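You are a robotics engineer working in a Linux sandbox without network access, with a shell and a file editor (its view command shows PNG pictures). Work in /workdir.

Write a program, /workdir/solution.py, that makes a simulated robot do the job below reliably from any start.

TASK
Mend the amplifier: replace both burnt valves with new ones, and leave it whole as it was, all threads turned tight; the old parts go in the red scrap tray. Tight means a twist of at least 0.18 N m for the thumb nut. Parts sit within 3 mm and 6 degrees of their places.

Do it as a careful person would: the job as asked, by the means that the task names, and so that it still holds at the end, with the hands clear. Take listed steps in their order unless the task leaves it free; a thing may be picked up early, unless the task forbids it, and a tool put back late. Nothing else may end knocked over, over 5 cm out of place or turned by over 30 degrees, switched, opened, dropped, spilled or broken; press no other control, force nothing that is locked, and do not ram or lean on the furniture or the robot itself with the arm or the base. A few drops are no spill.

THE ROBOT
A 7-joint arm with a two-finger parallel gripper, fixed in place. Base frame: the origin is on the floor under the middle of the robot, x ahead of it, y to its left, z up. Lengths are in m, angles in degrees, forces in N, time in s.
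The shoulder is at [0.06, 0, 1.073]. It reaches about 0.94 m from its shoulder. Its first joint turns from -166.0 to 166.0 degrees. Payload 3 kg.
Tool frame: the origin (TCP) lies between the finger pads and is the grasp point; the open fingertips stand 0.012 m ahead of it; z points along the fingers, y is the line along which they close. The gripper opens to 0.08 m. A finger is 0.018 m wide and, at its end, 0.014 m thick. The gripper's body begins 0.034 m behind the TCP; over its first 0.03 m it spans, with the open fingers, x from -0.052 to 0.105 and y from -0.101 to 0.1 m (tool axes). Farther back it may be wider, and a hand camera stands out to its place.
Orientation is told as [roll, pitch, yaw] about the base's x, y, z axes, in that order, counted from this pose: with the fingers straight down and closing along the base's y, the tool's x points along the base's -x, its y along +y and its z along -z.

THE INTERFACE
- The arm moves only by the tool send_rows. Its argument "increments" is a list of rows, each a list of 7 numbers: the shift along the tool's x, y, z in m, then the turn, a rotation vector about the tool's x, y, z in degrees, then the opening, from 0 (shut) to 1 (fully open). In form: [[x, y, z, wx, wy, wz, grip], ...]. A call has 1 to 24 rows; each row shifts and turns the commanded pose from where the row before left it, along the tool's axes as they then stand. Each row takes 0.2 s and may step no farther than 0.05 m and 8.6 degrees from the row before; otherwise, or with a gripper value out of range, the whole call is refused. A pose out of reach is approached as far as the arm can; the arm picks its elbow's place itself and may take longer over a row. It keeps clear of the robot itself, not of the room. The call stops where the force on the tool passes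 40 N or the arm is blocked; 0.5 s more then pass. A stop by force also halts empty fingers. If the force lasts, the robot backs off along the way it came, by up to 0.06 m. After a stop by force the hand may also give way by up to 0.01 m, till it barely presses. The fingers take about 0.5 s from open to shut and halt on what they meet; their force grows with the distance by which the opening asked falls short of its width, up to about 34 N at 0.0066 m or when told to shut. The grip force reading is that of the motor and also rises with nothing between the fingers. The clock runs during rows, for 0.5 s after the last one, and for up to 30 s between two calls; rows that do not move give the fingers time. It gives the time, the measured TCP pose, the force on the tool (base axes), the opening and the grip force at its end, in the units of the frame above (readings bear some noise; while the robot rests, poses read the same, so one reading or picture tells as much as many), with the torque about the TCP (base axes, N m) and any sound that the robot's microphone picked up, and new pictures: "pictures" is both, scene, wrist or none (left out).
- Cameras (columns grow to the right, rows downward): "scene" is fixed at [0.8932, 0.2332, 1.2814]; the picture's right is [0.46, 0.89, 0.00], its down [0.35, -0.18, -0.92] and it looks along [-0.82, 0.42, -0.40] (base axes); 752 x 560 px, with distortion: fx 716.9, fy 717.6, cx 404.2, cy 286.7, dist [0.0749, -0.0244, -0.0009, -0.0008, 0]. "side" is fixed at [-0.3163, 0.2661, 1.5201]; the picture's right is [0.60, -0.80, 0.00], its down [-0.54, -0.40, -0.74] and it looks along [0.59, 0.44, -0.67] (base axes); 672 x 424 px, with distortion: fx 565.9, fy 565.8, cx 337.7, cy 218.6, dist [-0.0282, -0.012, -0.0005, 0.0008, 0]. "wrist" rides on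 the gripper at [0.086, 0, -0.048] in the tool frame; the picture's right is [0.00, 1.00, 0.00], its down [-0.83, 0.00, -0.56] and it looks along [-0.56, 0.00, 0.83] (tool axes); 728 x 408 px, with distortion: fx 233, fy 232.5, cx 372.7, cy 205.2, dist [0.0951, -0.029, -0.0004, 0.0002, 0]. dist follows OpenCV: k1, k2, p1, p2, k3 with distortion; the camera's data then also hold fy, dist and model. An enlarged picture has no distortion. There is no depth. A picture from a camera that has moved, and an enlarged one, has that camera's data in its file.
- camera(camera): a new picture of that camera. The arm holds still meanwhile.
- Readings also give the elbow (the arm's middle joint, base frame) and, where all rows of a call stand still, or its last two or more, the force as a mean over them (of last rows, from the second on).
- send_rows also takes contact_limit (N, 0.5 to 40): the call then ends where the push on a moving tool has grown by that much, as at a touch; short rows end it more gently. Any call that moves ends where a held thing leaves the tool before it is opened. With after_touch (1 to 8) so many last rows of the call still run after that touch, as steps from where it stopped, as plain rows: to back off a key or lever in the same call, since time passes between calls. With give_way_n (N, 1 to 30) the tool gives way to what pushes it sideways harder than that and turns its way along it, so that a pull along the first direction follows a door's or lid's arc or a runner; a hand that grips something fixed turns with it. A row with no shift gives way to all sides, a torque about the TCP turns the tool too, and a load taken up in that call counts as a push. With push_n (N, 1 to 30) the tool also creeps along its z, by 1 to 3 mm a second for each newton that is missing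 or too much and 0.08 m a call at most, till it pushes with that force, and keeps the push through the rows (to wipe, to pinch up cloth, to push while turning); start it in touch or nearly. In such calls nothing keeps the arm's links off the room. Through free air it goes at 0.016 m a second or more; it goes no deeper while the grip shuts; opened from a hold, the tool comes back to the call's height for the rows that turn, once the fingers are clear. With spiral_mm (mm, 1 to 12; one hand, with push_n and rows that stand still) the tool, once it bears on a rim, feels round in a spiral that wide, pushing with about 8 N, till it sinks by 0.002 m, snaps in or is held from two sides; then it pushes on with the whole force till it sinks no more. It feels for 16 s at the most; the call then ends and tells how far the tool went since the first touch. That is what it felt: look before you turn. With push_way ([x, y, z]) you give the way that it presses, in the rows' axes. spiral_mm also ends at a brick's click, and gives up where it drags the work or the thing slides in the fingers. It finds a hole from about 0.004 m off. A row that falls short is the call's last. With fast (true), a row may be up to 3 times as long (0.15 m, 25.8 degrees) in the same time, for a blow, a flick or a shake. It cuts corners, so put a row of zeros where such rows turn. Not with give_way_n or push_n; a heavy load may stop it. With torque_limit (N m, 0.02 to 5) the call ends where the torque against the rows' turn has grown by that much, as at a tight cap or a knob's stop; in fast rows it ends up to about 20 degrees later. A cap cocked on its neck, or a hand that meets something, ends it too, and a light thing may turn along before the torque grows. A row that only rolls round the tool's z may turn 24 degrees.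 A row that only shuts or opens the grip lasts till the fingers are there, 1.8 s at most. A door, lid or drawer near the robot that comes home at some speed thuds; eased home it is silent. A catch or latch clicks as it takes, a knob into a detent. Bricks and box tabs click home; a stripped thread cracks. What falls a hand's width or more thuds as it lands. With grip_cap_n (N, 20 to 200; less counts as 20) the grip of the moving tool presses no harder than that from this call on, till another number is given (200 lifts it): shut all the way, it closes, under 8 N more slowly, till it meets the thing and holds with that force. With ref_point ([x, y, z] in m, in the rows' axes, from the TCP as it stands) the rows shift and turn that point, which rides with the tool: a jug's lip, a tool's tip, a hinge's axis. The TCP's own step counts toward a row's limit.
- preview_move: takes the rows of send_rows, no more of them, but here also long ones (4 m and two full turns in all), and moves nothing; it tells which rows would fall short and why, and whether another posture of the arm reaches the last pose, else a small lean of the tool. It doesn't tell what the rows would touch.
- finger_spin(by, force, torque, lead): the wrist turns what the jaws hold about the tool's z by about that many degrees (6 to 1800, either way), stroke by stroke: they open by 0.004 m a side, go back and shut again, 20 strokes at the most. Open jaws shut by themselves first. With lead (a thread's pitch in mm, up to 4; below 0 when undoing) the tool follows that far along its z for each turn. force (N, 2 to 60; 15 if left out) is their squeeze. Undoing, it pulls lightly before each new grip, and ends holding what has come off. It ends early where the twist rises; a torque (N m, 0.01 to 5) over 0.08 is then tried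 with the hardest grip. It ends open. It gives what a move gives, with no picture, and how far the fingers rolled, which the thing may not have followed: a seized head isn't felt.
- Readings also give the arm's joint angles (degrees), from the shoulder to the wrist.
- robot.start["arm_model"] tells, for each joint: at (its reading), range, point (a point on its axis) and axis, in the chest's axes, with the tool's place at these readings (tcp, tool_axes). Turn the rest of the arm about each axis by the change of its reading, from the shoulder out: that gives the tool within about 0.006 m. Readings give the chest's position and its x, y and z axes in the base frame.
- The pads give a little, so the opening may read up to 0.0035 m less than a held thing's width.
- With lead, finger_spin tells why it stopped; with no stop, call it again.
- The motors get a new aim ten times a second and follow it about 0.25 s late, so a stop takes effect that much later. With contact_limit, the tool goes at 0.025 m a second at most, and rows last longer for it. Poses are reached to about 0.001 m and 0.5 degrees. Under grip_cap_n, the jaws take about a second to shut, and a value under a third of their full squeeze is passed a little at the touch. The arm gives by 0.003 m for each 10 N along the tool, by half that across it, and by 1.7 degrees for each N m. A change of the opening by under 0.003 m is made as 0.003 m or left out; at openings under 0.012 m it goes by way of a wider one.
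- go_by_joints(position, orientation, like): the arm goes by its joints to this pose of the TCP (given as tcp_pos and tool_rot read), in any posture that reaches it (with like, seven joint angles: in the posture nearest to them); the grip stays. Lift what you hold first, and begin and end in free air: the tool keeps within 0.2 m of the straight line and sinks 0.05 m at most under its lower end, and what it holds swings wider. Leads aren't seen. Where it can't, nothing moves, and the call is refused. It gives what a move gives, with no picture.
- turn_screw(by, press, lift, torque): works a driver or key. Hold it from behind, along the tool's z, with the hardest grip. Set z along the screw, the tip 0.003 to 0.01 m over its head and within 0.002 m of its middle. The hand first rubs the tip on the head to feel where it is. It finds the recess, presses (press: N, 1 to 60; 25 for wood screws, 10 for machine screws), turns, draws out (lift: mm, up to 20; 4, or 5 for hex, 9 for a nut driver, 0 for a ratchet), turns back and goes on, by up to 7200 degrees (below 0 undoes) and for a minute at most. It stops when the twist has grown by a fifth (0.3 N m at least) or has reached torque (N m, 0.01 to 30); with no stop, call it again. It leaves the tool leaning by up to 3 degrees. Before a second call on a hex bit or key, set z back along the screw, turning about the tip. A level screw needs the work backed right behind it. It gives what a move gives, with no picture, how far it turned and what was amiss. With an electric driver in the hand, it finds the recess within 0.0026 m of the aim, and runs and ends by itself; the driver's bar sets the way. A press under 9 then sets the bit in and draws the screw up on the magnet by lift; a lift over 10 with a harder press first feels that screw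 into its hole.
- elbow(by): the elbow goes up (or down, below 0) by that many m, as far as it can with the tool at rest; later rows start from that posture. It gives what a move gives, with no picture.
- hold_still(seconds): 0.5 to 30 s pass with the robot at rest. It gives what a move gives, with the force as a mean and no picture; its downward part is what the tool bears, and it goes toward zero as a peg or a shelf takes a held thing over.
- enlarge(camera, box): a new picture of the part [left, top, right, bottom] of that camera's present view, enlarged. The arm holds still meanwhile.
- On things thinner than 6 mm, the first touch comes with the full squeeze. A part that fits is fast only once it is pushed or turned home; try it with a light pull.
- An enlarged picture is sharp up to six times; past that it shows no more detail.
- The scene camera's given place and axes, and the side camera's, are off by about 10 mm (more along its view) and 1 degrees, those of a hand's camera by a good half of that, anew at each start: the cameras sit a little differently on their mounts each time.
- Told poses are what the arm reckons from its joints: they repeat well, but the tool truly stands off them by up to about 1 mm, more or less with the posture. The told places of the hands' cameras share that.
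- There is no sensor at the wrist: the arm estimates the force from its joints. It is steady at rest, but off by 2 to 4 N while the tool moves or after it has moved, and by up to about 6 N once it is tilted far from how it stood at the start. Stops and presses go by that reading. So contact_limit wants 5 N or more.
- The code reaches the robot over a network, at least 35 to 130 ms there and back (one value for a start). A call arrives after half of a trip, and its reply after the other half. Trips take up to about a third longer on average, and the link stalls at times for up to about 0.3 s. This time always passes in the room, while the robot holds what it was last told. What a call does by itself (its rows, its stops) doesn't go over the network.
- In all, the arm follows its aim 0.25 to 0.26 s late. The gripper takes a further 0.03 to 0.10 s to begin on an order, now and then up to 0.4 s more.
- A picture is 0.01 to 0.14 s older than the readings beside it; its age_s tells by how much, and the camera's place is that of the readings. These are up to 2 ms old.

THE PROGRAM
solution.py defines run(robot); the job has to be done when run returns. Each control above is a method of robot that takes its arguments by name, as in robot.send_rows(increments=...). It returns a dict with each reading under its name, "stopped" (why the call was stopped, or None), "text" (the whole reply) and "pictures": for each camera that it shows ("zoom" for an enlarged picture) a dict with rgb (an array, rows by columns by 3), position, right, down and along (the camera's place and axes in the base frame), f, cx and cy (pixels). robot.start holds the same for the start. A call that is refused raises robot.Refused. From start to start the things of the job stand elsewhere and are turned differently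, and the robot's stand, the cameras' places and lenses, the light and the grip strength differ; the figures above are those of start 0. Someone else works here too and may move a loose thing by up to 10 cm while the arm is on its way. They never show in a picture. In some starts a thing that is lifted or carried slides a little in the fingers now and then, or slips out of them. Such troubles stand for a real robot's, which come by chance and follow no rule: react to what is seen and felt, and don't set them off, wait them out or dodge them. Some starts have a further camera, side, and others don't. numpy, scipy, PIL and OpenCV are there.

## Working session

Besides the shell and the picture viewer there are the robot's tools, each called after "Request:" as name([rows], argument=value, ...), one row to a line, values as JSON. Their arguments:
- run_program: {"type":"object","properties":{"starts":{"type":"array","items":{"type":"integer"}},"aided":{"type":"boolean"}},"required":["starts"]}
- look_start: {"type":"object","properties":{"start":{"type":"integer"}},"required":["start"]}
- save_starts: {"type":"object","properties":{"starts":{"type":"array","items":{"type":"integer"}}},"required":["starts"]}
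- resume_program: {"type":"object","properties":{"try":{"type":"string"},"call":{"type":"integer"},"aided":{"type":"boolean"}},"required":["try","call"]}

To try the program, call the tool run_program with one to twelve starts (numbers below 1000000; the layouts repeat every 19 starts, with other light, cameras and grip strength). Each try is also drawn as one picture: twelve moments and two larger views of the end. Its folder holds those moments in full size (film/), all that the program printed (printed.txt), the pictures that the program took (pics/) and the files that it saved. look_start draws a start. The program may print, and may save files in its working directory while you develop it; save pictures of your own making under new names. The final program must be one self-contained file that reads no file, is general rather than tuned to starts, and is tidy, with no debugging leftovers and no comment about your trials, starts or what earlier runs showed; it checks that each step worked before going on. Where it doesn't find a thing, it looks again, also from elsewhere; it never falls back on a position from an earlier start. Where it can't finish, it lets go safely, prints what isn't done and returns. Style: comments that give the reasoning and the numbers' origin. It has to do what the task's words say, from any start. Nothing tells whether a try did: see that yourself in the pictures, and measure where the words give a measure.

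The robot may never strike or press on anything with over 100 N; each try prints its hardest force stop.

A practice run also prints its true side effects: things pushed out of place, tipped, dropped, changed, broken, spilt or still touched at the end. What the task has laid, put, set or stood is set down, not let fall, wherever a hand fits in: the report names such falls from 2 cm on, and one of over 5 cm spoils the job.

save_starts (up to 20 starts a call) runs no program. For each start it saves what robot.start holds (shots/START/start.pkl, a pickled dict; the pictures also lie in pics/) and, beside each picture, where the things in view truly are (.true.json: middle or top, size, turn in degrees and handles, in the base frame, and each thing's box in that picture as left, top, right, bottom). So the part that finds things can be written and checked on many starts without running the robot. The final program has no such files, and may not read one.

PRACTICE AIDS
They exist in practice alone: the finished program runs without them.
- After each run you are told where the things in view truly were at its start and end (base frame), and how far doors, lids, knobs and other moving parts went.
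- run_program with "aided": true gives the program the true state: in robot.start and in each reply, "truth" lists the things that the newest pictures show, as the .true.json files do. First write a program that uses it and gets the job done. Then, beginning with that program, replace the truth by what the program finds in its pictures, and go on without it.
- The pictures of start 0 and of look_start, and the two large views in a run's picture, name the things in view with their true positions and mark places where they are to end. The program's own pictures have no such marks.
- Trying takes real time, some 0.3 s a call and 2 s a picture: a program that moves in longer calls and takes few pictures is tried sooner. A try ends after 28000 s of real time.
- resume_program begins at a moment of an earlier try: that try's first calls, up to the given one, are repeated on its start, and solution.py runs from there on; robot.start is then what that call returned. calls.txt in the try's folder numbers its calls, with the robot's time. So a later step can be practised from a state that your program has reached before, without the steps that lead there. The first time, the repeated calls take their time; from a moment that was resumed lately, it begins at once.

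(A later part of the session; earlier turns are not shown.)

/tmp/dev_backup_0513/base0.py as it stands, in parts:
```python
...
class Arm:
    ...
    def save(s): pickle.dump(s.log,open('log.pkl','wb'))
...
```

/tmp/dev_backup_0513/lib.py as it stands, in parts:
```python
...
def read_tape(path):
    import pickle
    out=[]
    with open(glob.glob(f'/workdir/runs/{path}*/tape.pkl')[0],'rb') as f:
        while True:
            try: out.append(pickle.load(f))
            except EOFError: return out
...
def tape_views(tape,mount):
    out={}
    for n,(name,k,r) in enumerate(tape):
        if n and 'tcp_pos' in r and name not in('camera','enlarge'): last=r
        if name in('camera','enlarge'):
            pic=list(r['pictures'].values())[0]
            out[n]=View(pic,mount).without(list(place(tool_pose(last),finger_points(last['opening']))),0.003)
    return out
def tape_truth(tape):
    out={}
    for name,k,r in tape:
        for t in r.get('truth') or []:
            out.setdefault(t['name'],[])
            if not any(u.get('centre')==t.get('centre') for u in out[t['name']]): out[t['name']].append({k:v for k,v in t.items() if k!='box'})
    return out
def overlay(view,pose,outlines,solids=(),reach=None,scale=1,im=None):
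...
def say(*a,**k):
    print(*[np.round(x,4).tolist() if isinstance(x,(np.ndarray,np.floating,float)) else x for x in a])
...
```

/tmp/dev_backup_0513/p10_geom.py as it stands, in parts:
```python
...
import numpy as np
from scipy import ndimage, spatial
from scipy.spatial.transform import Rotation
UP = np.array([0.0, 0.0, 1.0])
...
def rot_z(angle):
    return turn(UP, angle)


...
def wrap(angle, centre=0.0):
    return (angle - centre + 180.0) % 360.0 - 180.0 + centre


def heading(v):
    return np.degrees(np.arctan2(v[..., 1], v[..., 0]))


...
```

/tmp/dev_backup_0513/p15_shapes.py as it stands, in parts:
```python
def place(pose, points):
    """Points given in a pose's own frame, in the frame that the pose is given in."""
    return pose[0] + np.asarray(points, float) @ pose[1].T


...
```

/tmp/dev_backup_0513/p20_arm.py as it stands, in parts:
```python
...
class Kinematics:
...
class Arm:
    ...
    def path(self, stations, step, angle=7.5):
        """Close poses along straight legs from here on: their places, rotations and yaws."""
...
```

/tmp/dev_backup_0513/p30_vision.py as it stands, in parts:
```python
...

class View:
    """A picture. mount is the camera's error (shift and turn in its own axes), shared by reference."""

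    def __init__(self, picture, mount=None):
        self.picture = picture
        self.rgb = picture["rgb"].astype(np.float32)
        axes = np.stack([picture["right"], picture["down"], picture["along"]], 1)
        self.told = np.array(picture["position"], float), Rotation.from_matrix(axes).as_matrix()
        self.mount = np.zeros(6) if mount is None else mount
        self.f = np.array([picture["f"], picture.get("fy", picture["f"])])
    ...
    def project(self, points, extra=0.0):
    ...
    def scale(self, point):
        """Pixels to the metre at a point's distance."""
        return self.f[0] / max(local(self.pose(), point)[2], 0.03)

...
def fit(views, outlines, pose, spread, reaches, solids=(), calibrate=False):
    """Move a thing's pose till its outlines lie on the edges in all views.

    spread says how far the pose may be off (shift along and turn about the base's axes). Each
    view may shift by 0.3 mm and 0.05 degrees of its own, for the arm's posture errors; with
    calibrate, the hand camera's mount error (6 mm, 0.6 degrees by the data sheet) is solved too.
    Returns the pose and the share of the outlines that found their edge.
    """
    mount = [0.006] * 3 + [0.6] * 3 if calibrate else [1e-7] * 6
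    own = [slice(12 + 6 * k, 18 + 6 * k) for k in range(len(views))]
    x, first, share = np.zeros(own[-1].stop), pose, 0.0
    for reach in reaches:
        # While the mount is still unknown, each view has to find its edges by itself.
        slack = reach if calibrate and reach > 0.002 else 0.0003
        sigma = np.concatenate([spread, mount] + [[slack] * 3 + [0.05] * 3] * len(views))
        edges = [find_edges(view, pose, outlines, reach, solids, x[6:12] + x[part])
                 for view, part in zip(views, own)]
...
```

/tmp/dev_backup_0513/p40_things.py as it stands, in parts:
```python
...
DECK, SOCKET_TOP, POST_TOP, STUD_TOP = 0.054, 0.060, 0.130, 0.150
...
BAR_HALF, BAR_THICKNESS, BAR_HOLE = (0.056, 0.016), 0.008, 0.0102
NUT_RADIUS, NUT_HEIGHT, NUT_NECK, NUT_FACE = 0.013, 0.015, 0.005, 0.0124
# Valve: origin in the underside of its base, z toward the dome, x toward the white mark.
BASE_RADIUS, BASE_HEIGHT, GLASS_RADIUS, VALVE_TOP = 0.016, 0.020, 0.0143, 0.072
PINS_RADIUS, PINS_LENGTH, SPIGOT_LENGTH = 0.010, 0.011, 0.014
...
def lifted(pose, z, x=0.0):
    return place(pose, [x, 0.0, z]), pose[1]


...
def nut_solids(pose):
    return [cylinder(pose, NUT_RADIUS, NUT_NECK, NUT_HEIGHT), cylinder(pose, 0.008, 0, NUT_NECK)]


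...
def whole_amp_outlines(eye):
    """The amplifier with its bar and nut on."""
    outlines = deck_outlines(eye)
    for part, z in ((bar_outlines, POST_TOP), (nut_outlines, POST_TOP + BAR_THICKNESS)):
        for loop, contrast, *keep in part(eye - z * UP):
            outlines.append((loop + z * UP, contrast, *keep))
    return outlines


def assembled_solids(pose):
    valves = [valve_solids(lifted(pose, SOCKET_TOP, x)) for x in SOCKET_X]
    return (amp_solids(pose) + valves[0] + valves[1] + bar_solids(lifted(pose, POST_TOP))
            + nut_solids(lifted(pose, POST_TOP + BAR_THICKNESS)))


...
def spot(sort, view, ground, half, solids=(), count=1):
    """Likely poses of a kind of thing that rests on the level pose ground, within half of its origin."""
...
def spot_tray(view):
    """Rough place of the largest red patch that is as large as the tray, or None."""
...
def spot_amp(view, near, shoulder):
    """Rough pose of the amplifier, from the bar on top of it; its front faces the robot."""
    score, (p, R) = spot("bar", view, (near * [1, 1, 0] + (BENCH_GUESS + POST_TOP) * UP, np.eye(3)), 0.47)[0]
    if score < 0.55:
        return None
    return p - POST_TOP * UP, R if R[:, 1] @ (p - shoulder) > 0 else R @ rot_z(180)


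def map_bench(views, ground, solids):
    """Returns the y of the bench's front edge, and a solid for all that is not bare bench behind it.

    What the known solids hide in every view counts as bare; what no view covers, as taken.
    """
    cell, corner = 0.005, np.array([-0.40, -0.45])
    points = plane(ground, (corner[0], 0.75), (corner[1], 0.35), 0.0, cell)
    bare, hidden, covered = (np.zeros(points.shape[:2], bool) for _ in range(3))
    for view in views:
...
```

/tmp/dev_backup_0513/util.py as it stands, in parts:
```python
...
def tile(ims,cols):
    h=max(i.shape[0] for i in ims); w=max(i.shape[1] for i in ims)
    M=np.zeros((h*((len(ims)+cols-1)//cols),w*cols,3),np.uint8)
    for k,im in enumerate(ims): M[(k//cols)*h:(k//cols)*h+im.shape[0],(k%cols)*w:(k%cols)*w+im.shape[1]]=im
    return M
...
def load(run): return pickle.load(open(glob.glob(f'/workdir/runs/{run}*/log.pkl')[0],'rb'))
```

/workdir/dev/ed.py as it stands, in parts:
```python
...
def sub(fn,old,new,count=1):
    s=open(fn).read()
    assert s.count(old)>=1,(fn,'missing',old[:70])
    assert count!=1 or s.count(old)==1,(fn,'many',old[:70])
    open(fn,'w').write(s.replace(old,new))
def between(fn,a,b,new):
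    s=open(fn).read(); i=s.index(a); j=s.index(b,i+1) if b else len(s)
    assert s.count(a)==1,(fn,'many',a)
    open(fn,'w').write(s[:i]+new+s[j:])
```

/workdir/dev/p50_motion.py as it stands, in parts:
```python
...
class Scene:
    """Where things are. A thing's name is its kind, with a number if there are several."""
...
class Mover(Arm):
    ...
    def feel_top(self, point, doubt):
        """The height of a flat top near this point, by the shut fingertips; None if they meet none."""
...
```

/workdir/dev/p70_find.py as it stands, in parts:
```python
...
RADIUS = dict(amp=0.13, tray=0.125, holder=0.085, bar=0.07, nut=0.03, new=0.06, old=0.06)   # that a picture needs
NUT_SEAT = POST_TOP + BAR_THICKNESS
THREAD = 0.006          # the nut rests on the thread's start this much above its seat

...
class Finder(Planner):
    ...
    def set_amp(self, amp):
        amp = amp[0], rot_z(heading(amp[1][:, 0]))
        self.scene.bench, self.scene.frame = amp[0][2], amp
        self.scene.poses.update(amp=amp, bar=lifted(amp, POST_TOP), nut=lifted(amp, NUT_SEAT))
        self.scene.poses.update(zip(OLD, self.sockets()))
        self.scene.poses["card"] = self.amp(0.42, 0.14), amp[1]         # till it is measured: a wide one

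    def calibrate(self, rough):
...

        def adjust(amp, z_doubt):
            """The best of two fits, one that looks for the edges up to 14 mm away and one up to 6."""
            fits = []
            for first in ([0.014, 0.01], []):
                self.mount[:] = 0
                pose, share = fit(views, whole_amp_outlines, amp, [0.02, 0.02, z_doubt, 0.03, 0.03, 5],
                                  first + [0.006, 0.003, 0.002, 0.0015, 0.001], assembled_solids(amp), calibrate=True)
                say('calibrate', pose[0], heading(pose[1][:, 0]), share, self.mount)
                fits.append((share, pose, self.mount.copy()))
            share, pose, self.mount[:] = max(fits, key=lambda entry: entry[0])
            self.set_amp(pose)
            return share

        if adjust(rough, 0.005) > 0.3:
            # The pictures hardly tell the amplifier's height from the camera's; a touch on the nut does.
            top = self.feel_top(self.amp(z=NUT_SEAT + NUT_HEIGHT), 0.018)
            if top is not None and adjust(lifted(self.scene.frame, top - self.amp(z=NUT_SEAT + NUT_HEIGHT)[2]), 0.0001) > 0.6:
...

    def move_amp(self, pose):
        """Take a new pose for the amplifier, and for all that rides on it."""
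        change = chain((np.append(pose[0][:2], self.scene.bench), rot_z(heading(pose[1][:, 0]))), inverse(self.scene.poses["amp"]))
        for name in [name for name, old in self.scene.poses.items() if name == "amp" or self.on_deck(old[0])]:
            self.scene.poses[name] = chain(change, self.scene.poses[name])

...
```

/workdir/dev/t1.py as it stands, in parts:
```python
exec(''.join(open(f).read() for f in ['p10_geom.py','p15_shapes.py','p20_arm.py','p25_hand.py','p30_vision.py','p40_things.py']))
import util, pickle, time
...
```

```bash
cd /workdir/dev; cat lib.py offline.py tape.py; cat lg; ./lg 025_start8 0 40
```

```text
import glob
exec(''.join(open(f).read() for f in sorted(glob.glob('/workdir/dev/p[0-8][0-9]_*.py'))))
import util, pickle, time, sys
def read_tape(path):
    import pickle
    out=[]
    with open(glob.glob(f'/workdir/runs/{path}*/tape.pkl')[0],'rb') as f:
        while True:
            try: out.append(pickle.load(f))
            except EOFError: return out
def tool_pose(r): return np.array(r['tcp_pos']),Rotation.from_euler('xyz',r['tool_rot'],degrees=True).as_matrix()@FINGERS_DOWN
def tape_views(tape,mount):
    out={}
    for n,(name,k,r) in enumerate(tape):
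        if n and 'tcp_pos' in r and name not in('camera','enlarge'): last=r
        if name in('camera','enlarge'):
            pic=list(r['pictures'].values())[0]
            out[n]=View(pic,mount).without(list(place(tool_pose(last),finger_points(last['opening']))),0.003)
    return out
def tape_truth(tape):
    out={}
    for name,k,r in tape:
        for t in r.get('truth') or []:
            out.setdefault(t['name'],[])
            if not any(u.get('centre')==t.get('centre') for u in out[t['name']]): out[t['name']].append({k:v for k,v in t.items() if k!='box'})
    return out
def overlay(view,pose,outlines,solids=(),reach=None,scale=1,im=None):
    if im is None:
        im=view.picture['rgb'].copy(); im[view.open==0]=im[view.open==0]//2+[0,0,60]
        im=cv2.resize(im,None,fx=scale,fy=scale,interpolation=cv2.INTER_CUBIC)
    for loop,*_ in outlines(local(pose,view.pose()[0])):
        pts=place(pose,subdivide(loop,0.002)); pts=pts[view.sees(pts,solids)]
        for u,v in (view.project(pts)+0.5)*scale-0.5:
            if 0<=u<im.shape[1]-1 and 0<=v<im.shape[0]-1: im[int(round(v)),int(round(u))]=(0,255,255)
    if reach:
        p,n,e,w=find_edges(view,pose,outlines,reach,solids,0.0)
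        for (u,v),ww in zip((e+0.5)*scale-0.5,w):
            if ww>0.2 and 0<=u<im.shape[1]-1 and 0<=v<im.shape[0]-1: im[int(round(v)),int(round(u))]=(0,255,0)
    return im
import os
def calibrated(run):
    tape=read_tape(run); mount=np.zeros(6); V=list(tape_views(tape,mount).values()); T=tape_truth(tape)
    b=T['retainer bar'][0]; true=(np.array(b['centre'])-0.134*UP,rot_z(b['yaw']))
    fn=f'/tmp/cal_{run}.pkl'
    if os.path.exists(fn): amp,m=pickle.load(open(fn,'rb')); mount+=m
    else:
        amp,share=fit(V[1:7],whole_amp_outlines,true,[0.02,0.02,0.02,0.03,0.03,5],[0.014,0.01,0.006,0.003,0.002,0.0015,0.001],assembled_solids(true),True)
        pickle.dump((amp,mount),open(fn,'wb'))
    return tape,V,T,amp
RUNS=['012_start%d'%i for i in (20,21,22,23,24,26,31,33,37)]+['011_start32']
def crop_overlay(view,pose,outlines,solids=(),half=0.06,W=360,centre=None,reach=None):
    c=place(pose,[0,0,0.029]) if centre is None else centre
    s=W/2/(half*view.scale(c)); im=overlay(view,pose,outlines,solids,reach,scale=s)
    u,v=((view.project(c)+0.5)*s).astype(int); u=int(np.clip(u,0,im.shape[1]));v=int(np.clip(v,0,im.shape[0]))
    return np.pad(im,((W//2,W//2),(W//2,W//2),(0,0)))[v:v+W,u:u+W]
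def layout(i,clutter=True):
    P=pickle.load(open('/workdir/dev/layouts.pkl','rb'))[i]
    class R: start=pickle.load(open(f'/workdir/shots/{i}/start.pkl','rb'))
    m=Handler(R); m.scene.poses=P; amp=P['amp']
    if clutter:
        m.scene.clutter=[box(amp,[0.425,-0.2,0],[1.0,0.14,0.04]),box(amp,[-1,-0.22,0],[-0.19,0.4,0.04])]; m.scene.edge=-0.22
    return m
def draw_scene(m,extra=(),xr=(-0.2,0.5),yr=(-0.25,0.22),cell=0.001,z=0.016,text=''):
    amp=m.scene.poses['amp']; pts=plane(amp,xr,yr,z,cell); im=np.full(pts.shape[:2]+(3,),235,np.uint8)
    for s in m.scene.clutter: im[s(pts)<0]=(170,170,200)
    col=dict(amp=(120,120,120),tray=(220,40,40),holder=(200,150,80),card=(200,200,150),new=(30,30,120),old=(100,60,0),bar=(120,60,40),nut=(220,200,0))
    for n,p in m.scene.poses.items():
        im[nearest(SOLIDS[kind(n)](p),pts)<0]=col[kind(n)]
        if kind(n) in('new','old'): im[nearest(SOLIDS[kind(n)](p),pts+0.05*UP)<0]=(0,160,255)
    r=np.linalg.norm((pts-m.kin.shoulder)[...,:2],axis=-1); im[np.abs(r-0.80)<cell/2]=(0,180,0)
    for points,c in extra:
        for x,y,_ in local(amp,points): cv2.circle(im,(int((x-xr[0])/cell),int((y-yr[0])/cell)),1,c,-1)
    im=im[::-1].copy(); cv2.putText(im,text,(4,18),0,0.6,(0,0,0),2); return im
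_H={'np':np}; exec(open('/workdir/dev/tape.py').read().split('RESUME=None')[0],_H)
def say(*a,**k):
    print(*[np.round(x,4).tolist() if isinstance(x,(np.ndarray,np.floating,float)) else x for x in a])
VERBOSE=False
_H['_LOGFILE']='/tmp/replay_log.txt'
def replay(run,upto=10**6):
    return _H['Tape'](None,read_tape(run),upto,None)
def pics(run,ns,W=520,cols=3,fn='/workdir/pics/a.png'):
    tape=read_tape(run); ims=[]
    for n in ns:
        rgb=list(tape[n][2]['pictures'].values())[0]['rgb']; im=cv2.resize(rgb,(W,int(W*rgb.shape[0]/rgb.shape[1])),interpolation=cv2.INTER_AREA)
        cv2.putText(im,str(n),(4,18),0,0.6,(0,255,255),2); ims.append(im)
    util.save(fn,util.tile(ims,cols))
from lib import *
import sys
VERBOSE=True
exec(open(sys.argv[1]).read()); _pk=pickle
import os; os.chdir('/tmp')
run(replay(sys.argv[2]))

# ---- development harness (not part of the final program) ----
import pickle as _pk, time as _time, traceback as _tb
_SKIP=('time','tcp_pos','tool_rot','wrist_force','torque','opening','grasp_force','joint angles','elbow','chest position','chest axes','joints allow a turn about the tool\'s z of','mean force','stops so far','stopped','truth')
_LOGFILE='log.txt'
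def say(*a):
    with open(_LOGFILE,'a') as f: print(*[np.round(x,4).tolist() if isinstance(x,(np.ndarray,np.floating,float)) else x for x in a],file=f)
def read_tape(path):
    out=[]
    with open(path,'rb') as f:
        while True:
            try: out.append(_pk.load(f))
            except EOFError: return out
class Tape:
    def __init__(self,robot,old=None,upto=0,out='tape.pkl'):
        self._r=robot; self._old=old; self._upto=upto; self.n=0; self._f=open(out,'wb') if out else None
        self.start=old[0][2] if old else robot.start
        self.Refused=robot.Refused if robot else Exception
        self.last=self.start; self._dump(('start',{},self.start))
    def _dump(self,x):
        if self._f: _pk.dump(x,self._f); self._f.flush()
    def __getattr__(self,name):
        def call(**k):
            if name=='preview_move' and self._r: return self._r.preview_move(**k)
            self.n+=1
            if self.n<=self._upto:
                if self.n>=len(self._old): raise SystemExit('tape ended')
                n0,k0,r=self._old[self.n]
                if n0!=name: raise SystemExit(f'tape differs at {self.n}: {n0} vs {name}')
            else:
                try: r=getattr(self._r,name)(**k)
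                except self.Refused as e:
                    say(self.n,name,'REFUSED',str(e)[:200]); self.n-=1; raise
            self._dump((name,k,r)); self.last=r
            a={x:(f'{len(v)}r' if x=='increments' else np.round(v,3).tolist() if not isinstance(v,str) else v) for x,v in k.items()}
            if name in('camera','enlarge'): say(f'#{self.n}',name,*a.values())
            else:
                extra=[l[:170] for l in r['text'].split('\n') if l.strip() and l.split(':')[0] not in _SKIP]
                say(f'#{self.n}',name[:6],*[f'{x[:7]}={v}' if x!='increments' else v for x,v in a.items()],'t%.0f'%r['time'],r['tcp_pos'],np.round(r['tool_rot']).astype(int).tolist(),'F',np.round(r['wrist_force']).astype(int).tolist(),'Tz',r['torque'][2],'o',r['opening'],round(r['grasp_force']),'q',np.round(r['joint angles']).astype(int).tolist(),(r['stopped'] or '').split('; the comm')[0].replace('the force on the tool changed by as much as was asked','TOUCH'),*[x for x in extra if not x.startswith('stopped in')])
            return r
        return call
RESUME=None
_run=run
def run(robot):
    global TAPE
    TAPE=Tape(robot,read_tape(f'/workdir/runs/{RESUME[0]}/tape.pkl'),RESUME[1]) if RESUME else Tape(robot)
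    try: _run(TAPE)
    except Exception:
        say(_tb.format_exc()); print(_tb.format_exc()[-600:])
#!/bin/bash
# lg RUN [from] [to] : compact log (notes, stops and unusual replies only); ALL=1 for everything
f=$(ls -d /workdir/runs/$1*/log.txt | head -1)
awk -v a=${2:-0} -v b=${3:-99999} -v all=${ALL:-0} '/^#/{n=substr($1,2)+0} n>=a&&n<=b{ if(all||$0!~/^#/||$0!~/(\] *$|enlarge|camera)/) print ($0~/^#/?"":"@" n " ") $0}' $f | sed -e 's/, /,/g' | cut -c1-${W:-230}
@14 calibrate [0.5006,0.5545,0.7422] -45.6845 0.4958 [-0.0008,0.0055,0.0096,0.6121,0.1533,0.3492]
@14 calibrate [0.5016,0.5528,0.7454] -46.4669 0.4678 [-0.0002,0.0058,0.0001,0.4181,-0.1873,1.0917]
#16 send_r 20r contact=6.0 t33 [0.4999,0.5543,0.9046] [0,0,52] F [0,0,0] Tz 0.11 o 0.0 30 q [64,39,-15,88,11,54,-6] stopped in row 14: TOUCH
@16 lower [-0.6934,-0.1656,20.4026]
#18 send_r 12r contact=6.0 t36 [0.5003,0.5542,0.9044] [0,0,52] F [0,0,1] Tz 0.05 o 0.0 30 q [63,39,-15,87,12,55,-6] stopped in row 6: TOUCH
@18 lower [-0.2934,-0.2656,20.2026]
@19 calibrate [0.5,0.5488,0.7394] -45.3125 0.6059 [-0.0044,0.0003,0.008,0.5493,0.1174,-0.0651]
@19 calibrate [0.5002,0.5538,0.7394] -45.3122 0.4113 [-0.0006,0.0015,0.0032,0.099,0.153,-0.0391]
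@21 spot card 1.0 [277.0,137.0,8.0]
@21 examine card 1.0 [279.4278,140.0884,8.0029] 0.2606
@23 spot tray 0.8578 [280.2639,-103.6538,8.0]
@23 examine tray 0.7009 [280.8242,-105.6911,7.9933] 174.1015
@23 spot holder 1.548 [254.0,68.0,8.0]
@27 examine holder 0.9806 [250.1445,70.6473,8.2652] 178.4675
@31 examine new 0 0.2223 [284.1212,74.5809,53.2613] 178.4675
@31 examine new 0 0.2559 [210.4688,71.6916,53.2652] 178.4675
@33 spot new 0 0.7678 [325.0,20.0,16.0]
@39 examine new 0 0.4219 [322.5557,22.0929,15.5881] 9.6047
@39 spot new 0 0.5347 [356.3945,87.6147,16.0]
```

```bash
cd /workdir/dev; ALL=1 ./lg 025_start8 0 15 | cut -c1-170; cat > t50.py <<'E'
from lib import *
run=sys.argv[1]
tape=read_tape(run); mount=np.zeros(6); VV=tape_views(tape,mount); V=list(VV.values()); T=tape_truth(tape)
print(list(VV)[:9])
b=T['retainer bar'][0]; true=(np.array(b['centre'])-0.134*UP,rot_z(b['yaw'])); print(true[0],b['yaw'])
kin=Kinematics(tape[0][2])
tray=spot_tray(V[0]); rough=spot_amp(V[0],tray,kin.shoulder); print(rough[0],heading(rough[1][:,0]))
ims=[]
for v in V[1:7]:
    im=overlay(v,rough,whole_amp_outlines,assembled_solids(rough))
    ims.append(cv2.resize(im,(560,int(560*im.shape[0]/im.shape[1]))))
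util.save('/workdir/pics/a.png',util.tile(ims,3))
if true[1][:,1]@rough[1][:,1]<0: true=(true[0],true[1]@rot_z(180))
amp,share=fit(V[1:7],whole_amp_outlines,true,[0.02,0.02,0.02,0.03,0.03,5],[0.014,0.01,0.006,0.003,0.002,0.0015,0.001],assembled_solids(true),True)
print(amp[0],share,mount)
E
python3 t50.py 025_start8
```

```text
#1 send_r 6r t2 [0.3954,0.2995,1.1499] [0,0,42] F [1,0,0] Tz 0.15 o 0.08 0 q [64,-21,-20,128,-7,72,6] 
#2 camera wrist
#3 send_r 7r t6 [0.4731,0.5353,1.1134] [1,20,45] F [0,1,1] Tz -0.04 o 0.08 0 q [57,46,-14,41,12,113,4] 
#4 enlarge wrist [279,159,452,256]
#5 send_r 4r t7 [0.5093,0.5632,0.9793] [0,0,45] F [0,1,0] Tz 0.09 o 0.08 0 q [65,37,-18,80,12,65,0] 
#6 enlarge wrist [206,53,535,238]
#7 send_r 13r t11 [0.4801,0.5521,0.9649] [0,0,-45] F [1,0,1] Tz 0.07 o 0.08 0 q [79,36,-33,90,21,61,86] 
#8 enlarge wrist [227,98,544,276]
#9 send_r 16r t14 [0.4734,0.5339,0.96] [-2,-25,46] F [0,0,2] Tz 0.04 o 0.08 0 q [72,22,-20,117,6,18,5] 
#10 enlarge wrist [185,40,552,246]
#11 send_r 14r t18 [0.5077,0.5404,0.9655] [0,0,120] F [0,0,2] Tz 0.04 o 0.08 0 q [53,33,-3,88,2,60,-71] 
#12 enlarge wrist [218,98,535,275]
#13 send_r 13r t22 [0.4962,0.5272,0.9986] [0,0,-150] F [1,0,0] Tz 0.05 o 0.08 0 q [41,28,12,91,-6,62,-156] 
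#14 enlarge wrist [198,57,500,226]
@14 calibrate [0.5006,0.5545,0.7422] -45.6845 0.4958 [-0.0008,0.0055,0.0096,0.6121,0.1533,0.3492]
@14 calibrate [0.5016,0.5528,0.7454] -46.4669 0.4678 [-0.0002,0.0058,0.0001,0.4181,-0.1873,1.0917]
#15 send_r 22r t30 [0.5002,0.5547,0.931] [0,0,52] F [2,0,1] Tz 0.07 o 0.0 31 q [64,37,-16,86,11,58,-6] 
[2, 4, 6, 8, 10, 12, 14, 21, 23]
[0.492 0.548 0.74 ] -45.0
[0.50031272 0.55267139 0.74      ] -48.000000000000014
[0.48978167 0.54755501 0.73836399] 0.931633133393587 [ 0.00166182 -0.00515652  0.00426908  0.72462021  0.1876127  -0.09031078]
```

View /workdir/pics/a.png

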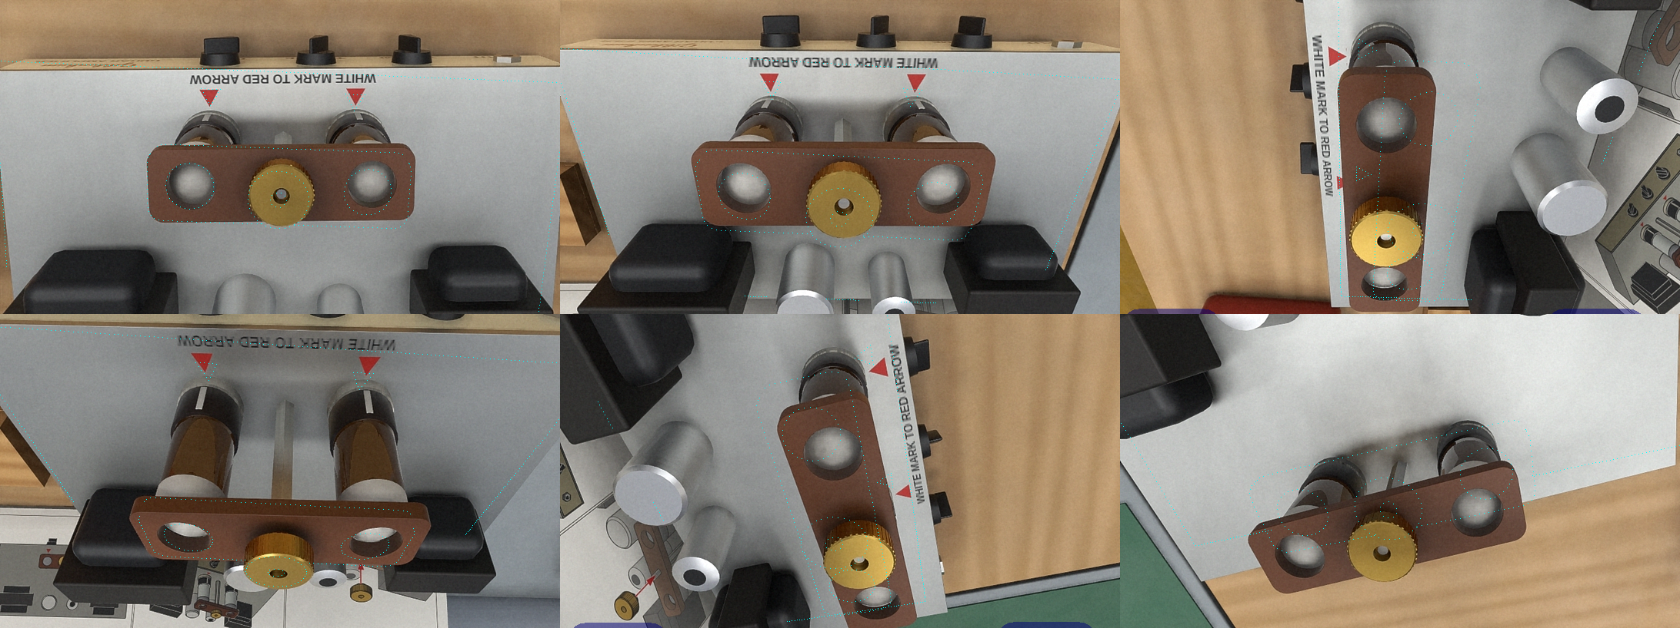

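```bash
cd /workdir/dev; cat ed.py; cat > /tmp/e.py <<'E'
from ed import *
between('p70_find.py','        def adjust(amp, z_doubt):','    def move_amp(self, pose):','''        def adjust(amp, z_doubt):
            pose, share = fit(views, whole_amp_outlines, amp, [0.02, 0.02, z_doubt, 0.03, 0.03, 5],
                              [0.008, 0.005, 0.003, 0.002, 0.0015, 0.001], assembled_solids(amp), calibrate=True)
            say('calibrate', pose[0], heading(pose[1][:, 0]), share, self.mount)
            self.set_amp(pose)
            return share

        if adjust(sight_on_nut(views, rough), 0.005) > 0.6:
            # The pictures hardly tell the amplifier's height from the camera's; a touch on the nut does.
            top = self.feel_top(self.amp(z=NUT_SEAT + NUT_HEIGHT), 0.018)
            if top is not None and adjust(lifted(self.scene.frame, top - self.amp(z=NUT_SEAT + NUT_HEIGHT)[2]), 0.0001) > 0.7:
                return True
        self.mount[:], self.scene = 0, Scene()
        return False

''')
sub('p40_things.py','def map_bench(views, ground, solids):','''def sight_on_nut(views, amp):
    """Shift the amplifier, and the camera on its mount, till all views see the brass nut in one place."""
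    seat = lifted(amp, NUT_SEAT)
    top = seat[0] + NUT_HEIGHT * UP
    pixels = [view.project(spot("nut", view, seat, 0.035)[0][1][0] + NUT_HEIGHT * UP) for view in views]
    sigma = np.array([0.02, 0.02, 0.001, *MOUNT_DOUBT])

    def misses(x):
        shift, mount = np.split(x * sigma, [3])
        return np.concatenate([x] + [(view.project(top + shift, mount) - pixel) / view.scale(top) / 0.002
                                     for view, pixel in zip(views, pixels)])

    shift, mount = np.split(optimize.least_squares(misses, np.zeros(9), loss="soft_l1").x * sigma, [3])
    views[0].mount += mount
    return amp[0] + shift, amp[1]


def map_bench(views, ground, solids):''')
sub('p30_vision.py','''    calibrate, the hand camera's mount error (6 mm, 0.6 degrees by the data sheet) is solved too.''','''    calibrate, the hand camera's mount error is solved too.''')
sub('p30_vision.py','mount = [0.006] * 3 + [0.6] * 3 if calibrate else [1e-7] * 6','mount = MOUNT_DOUBT if calibrate else [1e-7] * 6')
sub('p30_vision.py','class View:\n','MOUNT_DOUBT = [0.006] * 3 + [0.6] * 3       # the hand camera\'s error by the data sheet\n\n\nclass View:\n')
sub('p10_geom.py','from scipy import ndimage, spatial','from scipy import ndimage, optimize, spatial')
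sub('p70_find.py','''NUT_SEAT = POST_TOP + BAR_THICKNESS
''','')
sub('p40_things.py','''NUT_RADIUS, NUT_HEIGHT, NUT_NECK, NUT_FACE = 0.013, 0.015, 0.005, 0.0124
''','''NUT_RADIUS, NUT_HEIGHT, NUT_NECK, NUT_FACE = 0.013, 0.015, 0.005, 0.0124
NUT_SEAT = POST_TOP + BAR_THICKNESS
''')
sub('p40_things.py','(nut_outlines, POST_TOP + BAR_THICKNESS)):','(nut_outlines, NUT_SEAT)):')
sub('p40_things.py','nut_solids(lifted(pose, POST_TOP + BAR_THICKNESS))','nut_solids(lifted(pose, NUT_SEAT))')
E
PYTHONPATH=. python3 /tmp/e.py; sed -n 14,34p p40_things.py
cat > t51.py <<'E'
from lib import *
import os
for d in sys.argv[1:]:
    run=os.path.basename(d)
    if not os.path.exists(d+'/tape.pkl'): continue
    tape=[]
    with open(d+'/tape.pkl','rb') as f:
        try:
            for _ in range(30): tape.append(pickle.load(f))
        except EOFError: pass
    mount=np.zeros(6); VV=tape_views(tape,mount); T=tape_truth(tape)
    ns=[n for n in VV if tape[n][0]=='enlarge'][:6]
    if len(ns)<6 or 'retainer bar' not in T: continue
    V=[VV[n] for n in ns]; ov=VV[max(n for n in VV if n<ns[0])]
    b=T['retainer bar'][0]; true=np.array(b['centre'])-0.134*UP
    kin=Kinematics(tape[0][2])
    tray=spot_tray(ov); rough=spot_amp(ov,tray,kin.shoulder)
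    t=time.time()
    a=sight_on_nut(V,rough); m0=mount.copy()
    amp,share=fit(V,whole_amp_outlines,a,[0.02,0.02,0.005,0.03,0.03,5],[0.008,0.005,0.003,0.002,0.0015,0.001],assembled_solids(a),True)
    a2=(np.append(amp[0][:2],true[2]),rot_z(heading(amp[1][:,0])))
    amp2,share2=fit(V,whole_amp_outlines,a2,[0.02,0.02,0.0001,0.03,0.03,5],[0.008,0.005,0.003,0.002,0.0015,0.001],assembled_solids(a2),True)
    f=lambda v:np.round(1000*v,1).tolist()
    print(run,'rough',f(rough[0]-true)[:2],'nut',f(a[0]-true)[:2],f(m0[:3]-mount[:3]),'fit',f(amp[0]-true),'%.2f'%share,f(amp2[0]-true)[:2],'%.2f %.1f'%(share2,wrap(2*(heading(amp2[1][:,0])-b['yaw']))/2),f(mount[:3]),np.round(mount[3:],1).tolist(),'%.0fs'%(time.time()-t),flush=True)
E
export OMP_NUM_THREADS=1; (python3 t51.py ../runs/02[345]_* > /tmp/a.txt &  python3 t51.py ../runs/02[012]_* ../runs/012_*  > /tmp/b.txt; wait); cat /tmp/a.txt /tmp/b.txt | sed 's/, /,/g'
```

```text
import re,sys
def sub(fn,old,new,count=1):
    s=open(fn).read()
    assert s.count(old)>=1,(fn,'missing',old[:70])
    assert count!=1 or s.count(old)==1,(fn,'many',old[:70])
    open(fn,'w').write(s.replace(old,new))
def between(fn,a,b,new):
    s=open(fn).read(); i=s.index(a); j=s.index(b,i+1) if b else len(s)
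    assert s.count(a)==1,(fn,'many',a)
    open(fn,'w').write(s[:i]+new+s[j:])
# Bar and nut: origin in the middle of the underside.
BAR_HALF, BAR_THICKNESS, BAR_HOLE = (0.056, 0.016), 0.008, 0.0102
NUT_RADIUS, NUT_HEIGHT, NUT_NECK, NUT_FACE = 0.013, 0.015, 0.005, 0.0124
NUT_SEAT = POST_TOP + BAR_THICKNESS
# Valve: origin in the underside of its base, z toward the dome, x toward the white mark.
BASE_RADIUS, BASE_HEIGHT, GLASS_RADIUS, VALVE_TOP = 0.016, 0.020, 0.0143, 0.072
PINS_RADIUS, PINS_LENGTH, SPIGOT_LENGTH = 0.010, 0.011, 0.014
DOME_CENTRE = VALVE_TOP - GLASS_RADIUS
# Holder and tray: origin in the middle of the underside, x along the long side.
HOLDER_HALF, HOLDER_HEIGHT, HOLDER_HOLE, HOLE_X = (0.065, 0.028), 0.024, 0.011, (-0.034, 0.034)
TRAY_HALF, TRAY_HEIGHT, TRAY_FLOOR, TRAY_WALL = (0.085, 0.0625), 0.032, 0.004, 0.004
# Instruction card: origin at the right end of its foot, leaning back along y.
CARD_WIDTH, CARD_LENGTH, CARD_LEAN = 0.42, 0.30, 20.0
CLUTTER_HEIGHT = 0.040      # taken for other things on the bench; guitar parts stand up to 35 mm


def lifted(pose, z, x=0.0):
    return place(pose, [x, 0.0, z]), pose[1]


def amp_solids(pose):
023_start57 rough [-2.0,-3.7] nut [0.7,0.7] [0.2,3.7,-3.0] fit [1.2,1.0,-0.4] 0.92 [1.2,1.0] 0.93 0.0 [-5.5,-3.0,1.4] [-0.5,0.2,0.5] 3s
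023_start58 rough [5.6,2.5] nut [-0.2,-0.6] [0.5,2.5,-2.1] fit [0.1,-0.5,-0.4] 0.92 [0.1,-0.5] 0.93 -0.1 [-3.0,-3.6,0.3] [0.1,0.2,-0.5] 3s
023_start59 rough [-16.6,-1.0] nut [-1.3,2.8] [-0.7,2.2,0.7] fit [-0.4,2.7,-0.4] 0.92 [-0.4,2.7] 0.93 0.2 [3.2,3.8,-1.9] [-0.3,-0.2,0.3] 3s
023_start60 rough [-7.6,-5.1] nut [0.2,-0.2] [-0.4,0.0,2.2] fit [0.8,0.1,-0.8] 0.94 [0.8,0.1] 0.93 -0.1 [-4.1,7.3,-7.1] [0.1,-0.2,-0.4] 3s
023_start69 rough [1.4,0.9] nut [-1.5,-1.1] [0.5,0.8,-0.5] fit [-0.9,-0.5,-0.6] 0.93 [-0.9,-0.5] 0.94 0.1 [-0.9,-1.5,-0.5] [0.6,0.1,0.4] 3s
023_start72 rough [5.5,-3.8] nut [-0.3,-1.8] [0.4,0.5,4.7] fit [-0.6,-0.9,-0.1] 0.92 [-0.6,-0.9] 0.92 0.0 [3.1,0.9,-8.2] [0.5,0.5,-0.1] 3s
024_start77 rough [-3.2,-2.3] nut [-0.6,-1.0] [0.2,2.5,-5.1] fit [-0.1,-0.8,-1.8] 0.89 [-0.2,-0.8] 0.91 -0.0 [-1.6,-0.3,6.6] [-0.1,0.1,0.5] 3s
024_start80 rough [-4.0,-10.2] nut [0.8,-0.2] [1.2,1.7,-6.4] fit [1.1,-0.9,0.1] 0.90 [1.1,-0.9] 0.92 -0.1 [0.9,4.2,5.5] [-0.2,0.1,0.9] 3s
024_start81 rough [4.8,8.7] nut [-1.1,1.5] [1.6,1.0,2.1] fit [-0.8,1.3,0.4] 0.93 [-0.8,1.3] 0.94 0.0 [0.9,-4.7,-4.6] [0.4,0.6,0.1] 3s
024_start82 rough [-4.1,0.5] nut [-1.2,0.5] [-0.4,1.6,-2.2] fit [-0.6,0.5,-0.3] 0.87 [-0.6,0.5] 0.89 -0.1 [-2.0,1.2,-0.5] [0.2,-0.5,-0.2] 3s
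024_start84 rough [7.6,4.2] nut [-0.4,-0.9] [0.4,3.2,-1.1] fit [-0.1,-0.6,-0.5] 0.93 [-0.1,-0.6] 0.94 -0.0 [0.3,-10.1,-1.3] [-0.3,0.2,-0.1] 3s
024_start85 rough [-7.7,0.2] nut [-1.3,-0.3] [-0.2,0.3,-4.4] fit [-1.0,-0.7,-0.0] 0.91 [-1.0,-0.7] 0.91 -0.1 [-1.3,3.2,4.9] [0.5,-0.4,0.2] 3s
024_start86 rough [-0.4,-0.1] nut [-0.3,1.0] [0.5,2.3,-0.2] fit [0.5,0.6,-0.7] 0.92 [0.4,0.6] 0.94 0.2 [-1.5,-1.8,-0.8] [0.1,0.2,0.1] 3s
024_start88 rough [-2.3,2.6] nut [-2.3,0.1] [0.4,1.8,-5.4] fit [-2.4,-0.1,-1.9] 0.89 [-2.4,-0.1] 0.91 0.3 [-3.3,-1.1,4.4] [0.3,0.2,-0.3] 3s
024_start90 rough [0.9,4.9] nut [-0.4,-1.1] [-0.8,1.9,-7.5] fit [-0.5,-1.4,-1.1] 0.92 [-0.6,-1.4] 0.93 0.1 [3.2,-1.1,9.3] [0.6,-0.3,0.1] 3s
024_start94 rough [4.7,3.6] nut [-1.3,0.3] [-0.9,2.5,3.4] fit [-1.4,0.1,-2.4] 0.89 [-1.5,0.0] 0.88 -0.0 [1.1,-5.4,-6.0] [0.2,-0.3,-0.2] 4s
025_start11 rough [-0.3,1.5] nut [-1.0,-0.3] [1.2,3.5,-8.0] fit [-0.7,-0.7,-1.1] 0.94 [-0.7,-0.7] 0.95 0.0 [-0.9,-1.1,16.6] [-0.2,0.1,-0.1] 4s
025_start26 rough [6.7,-1.4] nut [0.2,-0.7] [0.9,0.9,-3.1] fit [-0.0,-0.8,-0.3] 0.93 [-0.0,-0.8] 0.93 -0.1 [3.6,-1.3,3.8] [0.5,0.6,-0.2] 3s
025_start45 rough [-2.5,-12.3] nut [0.9,-1.0] [0.2,0.7,3.8] fit [1.9,-0.6,-1.2] 0.95 [1.9,-0.6] 0.94 -0.1 [-0.9,8.0,-7.4] [-0.3,-0.3,-0.2] 3s
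025_start5 rough [0.1,1.2] nut [-0.4,0.7] [-0.9,1.3,0.1] fit [0.5,0.3,-0.1] 0.93 [0.5,0.3] 0.94 0.0 [0.0,-1.5,-3.9] [0.1,-0.3,-0.7] 3s
025_start6 rough [-1.6,-0.7] nut [-0.3,0.0] [0.6,1.8,0.9] fit [0.6,-0.2,-0.6] 0.93 [0.6,-0.2] 0.94 -0.0 [-5.0,-0.6,-1.9] [-0.0,0.2,-0.6] 3s
025_start7 rough [6.7,-11.3] nut [-0.7,-2.3] [2.5,0.2,2.6] fit [-0.5,-1.4,-0.5] 0.89 [-0.5,-1.4] 0.91 0.0 [-1.8,3.2,-7.6] [0.2,1.1,-0.5] 3s
025_start8 rough [8.3,4.7] nut [-2.3,-0.9] [0.1,1.5,-2.1] fit [-2.2,-0.5,-1.6] 0.94 [-2.3,-0.5] 0.95 -0.3 [1.7,-4.3,3.0] [0.7,0.2,-0.1] 3s
025_start9 rough [0.4,-3.4] nut [-1.9,-0.6] [0.4,2.4,-0.9] fit [-0.7,-0.8,-0.5] 0.93 [-0.7,-0.8] 0.94 0.1 [-0.6,-1.9,-5.1] [0.0,0.2,0.4] 3s
022_start39 rough [-2.3,-1.4] nut [1.2,-0.0] [0.9,2.4,-8.2] fit [0.8,0.3,-1.0] 0.91 [0.8,0.3] 0.92 -0.1 [-1.5,1.2,9.8] [-0.1,0.5,-0.2] 3s
022_start42 rough [-2.6,-6.7] nut [-0.4,0.5] [-1.2,2.1,-5.6] fit [-0.3,0.1,1.2] 0.91 [-0.3,0.1] 0.92 -0.2 [7.2,2.9,8.4] [-0.1,-0.5,-0.1] 3s
022_start43 rough [-1.0,-14.9] nut [-1.7,0.2] [1.1,2.2,-2.7] fit [-1.4,0.0,-1.1] 0.91 [-1.4,0.1] 0.92 0.1 [-2.3,5.6,3.0] [-0.4,0.5,0.2] 3s
022_start44 rough [-0.6,-1.4] nut [0.4,-0.5] [1.3,0.3,-2.2] fit [0.9,-0.8,-0.8] 0.94 [0.9,-0.8] 0.94 -0.0 [-4.3,2.0,0.8] [0.6,0.3,0.4] 3s
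022_start45 rough [-2.6,-12.1] nut [1.2,-0.8] [0.3,1.2,2.5] fit [1.9,-0.5,-1.4] 0.94 [1.9,-0.5] 0.94 -0.1 [-0.9,8.1,-7.3] [-0.3,-0.3,-0.3] 3s
022_start46 rough [-3.8,-16.8] nut [-2.0,-1.3] [0.7,1.4,-0.6] fit [-1.4,-1.7,-1.7] 0.93 [-1.4,-1.7] 0.93 -0.2 [1.8,2.2,-7.4] [-0.1,0.3,0.4] 3s
022_start47 rough [2.5,5.5] nut [-0.3,1.0] [-1.0,2.3,-2.9] fit [-0.1,1.1,-1.3] 0.94 [-0.1,1.1] 0.95 -0.1 [2.7,-4.8,0.6] [0.2,-0.2,0.1] 3s
022_start48 rough [-4.6,-0.6] nut [-0.4,2.1] [0.6,-1.3,2.4] fit [0.6,1.2,0.0] 0.93 [0.6,1.2] 0.93 0.2 [-1.5,7.5,-4.0] [0.9,0.1,0.0] 3s
012_start19 rough [-8.4,2.3] nut [-6.1,2.1] [6.1,-2.1,-10.1] fit [-5.2,0.4,1.1] 0.50 [-3.2,0.8] 0.90 0.1 [-6.4,3.4,11.7] [0.4,0.5,0.1] 3s
012_start20 rough [-11.9,-16.7] nut [-1.8,-0.0] [0.1,1.0,5.2] fit [-0.5,1.0,-0.7] 0.92 [-0.5,1.1] 0.93 0.1 [2.3,8.0,-8.7] [-0.4,-0.0,-0.2] 3s
012_start21 rough [-10.5,0.3] nut [-2.1,0.0] [0.4,0.3,-0.2] fit [-1.1,-0.4,-1.9] 0.93 [-1.2,-0.4] 0.93 0.1 [-5.5,4.0,-8.4] [0.3,0.0,-0.1] 3s
012_start22 rough [-3.5,-3.8] nut [-1.3,-2.6] [0.1,2.0,2.4] fit [-1.3,-2.2,0.4] 0.90 [-1.3,-2.2] 0.90 0.2 [-3.4,-0.7,-8.2] [-0.4,-0.1,-1.1] 3s
012_start23 rough [-4.3,-4.7] nut [-1.7,-0.5] [1.2,2.3,-0.0] fit [-1.1,-0.1,-0.9] 0.92 [-1.1,-0.1] 0.92 -0.1 [-2.6,-1.1,-2.9] [-0.2,0.3,-0.1] 3s
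012_start24 rough [2.1,-10.4] nut [-0.4,-0.2] [1.1,2.3,-2.5] fit [0.7,-0.1,-0.0] 0.93 [0.7,-0.1] 0.96 0.1 [1.1,3.8,1.2] [-0.2,0.3,0.2] 3s
012_start26 rough [6.6,-1.8] nut [-0.1,-0.8] [0.7,1.0,-3.2] fit [0.0,-0.9,0.3] 0.93 [0.0,-0.9] 0.94 -0.0 [3.3,-1.4,3.6] [0.5,0.6,-0.2] 3s
012_start31 rough [3.9,0.4] nut [-0.0,0.1] [0.6,1.1,-3.2] fit [0.1,-0.3,0.2] 0.93 [0.1,-0.3] 0.94 0.0 [-0.5,-1.4,1.9] [0.5,0.1,0.1] 4s
012_start33 rough [-12.0,-11.0] nut [-2.0,1.4] [0.7,2.6,-1.8] fit [-1.4,1.1,-0.5] 0.88 [-1.4,1.1] 0.90 0.0 [-2.1,5.0,0.8] [-0.5,0.0,-0.0] 3s
012_start37 rough [-6.2,-7.5] nut [-2.0,-2.0] [-0.0,-1.6,9.3] fit [-0.2,-1.5,-1.6] 0.90 [-0.2,-1.5] 0.89 0.4 [-4.6,3.7,-12.4] [0.6,-0.0,-0.4] 3s
```

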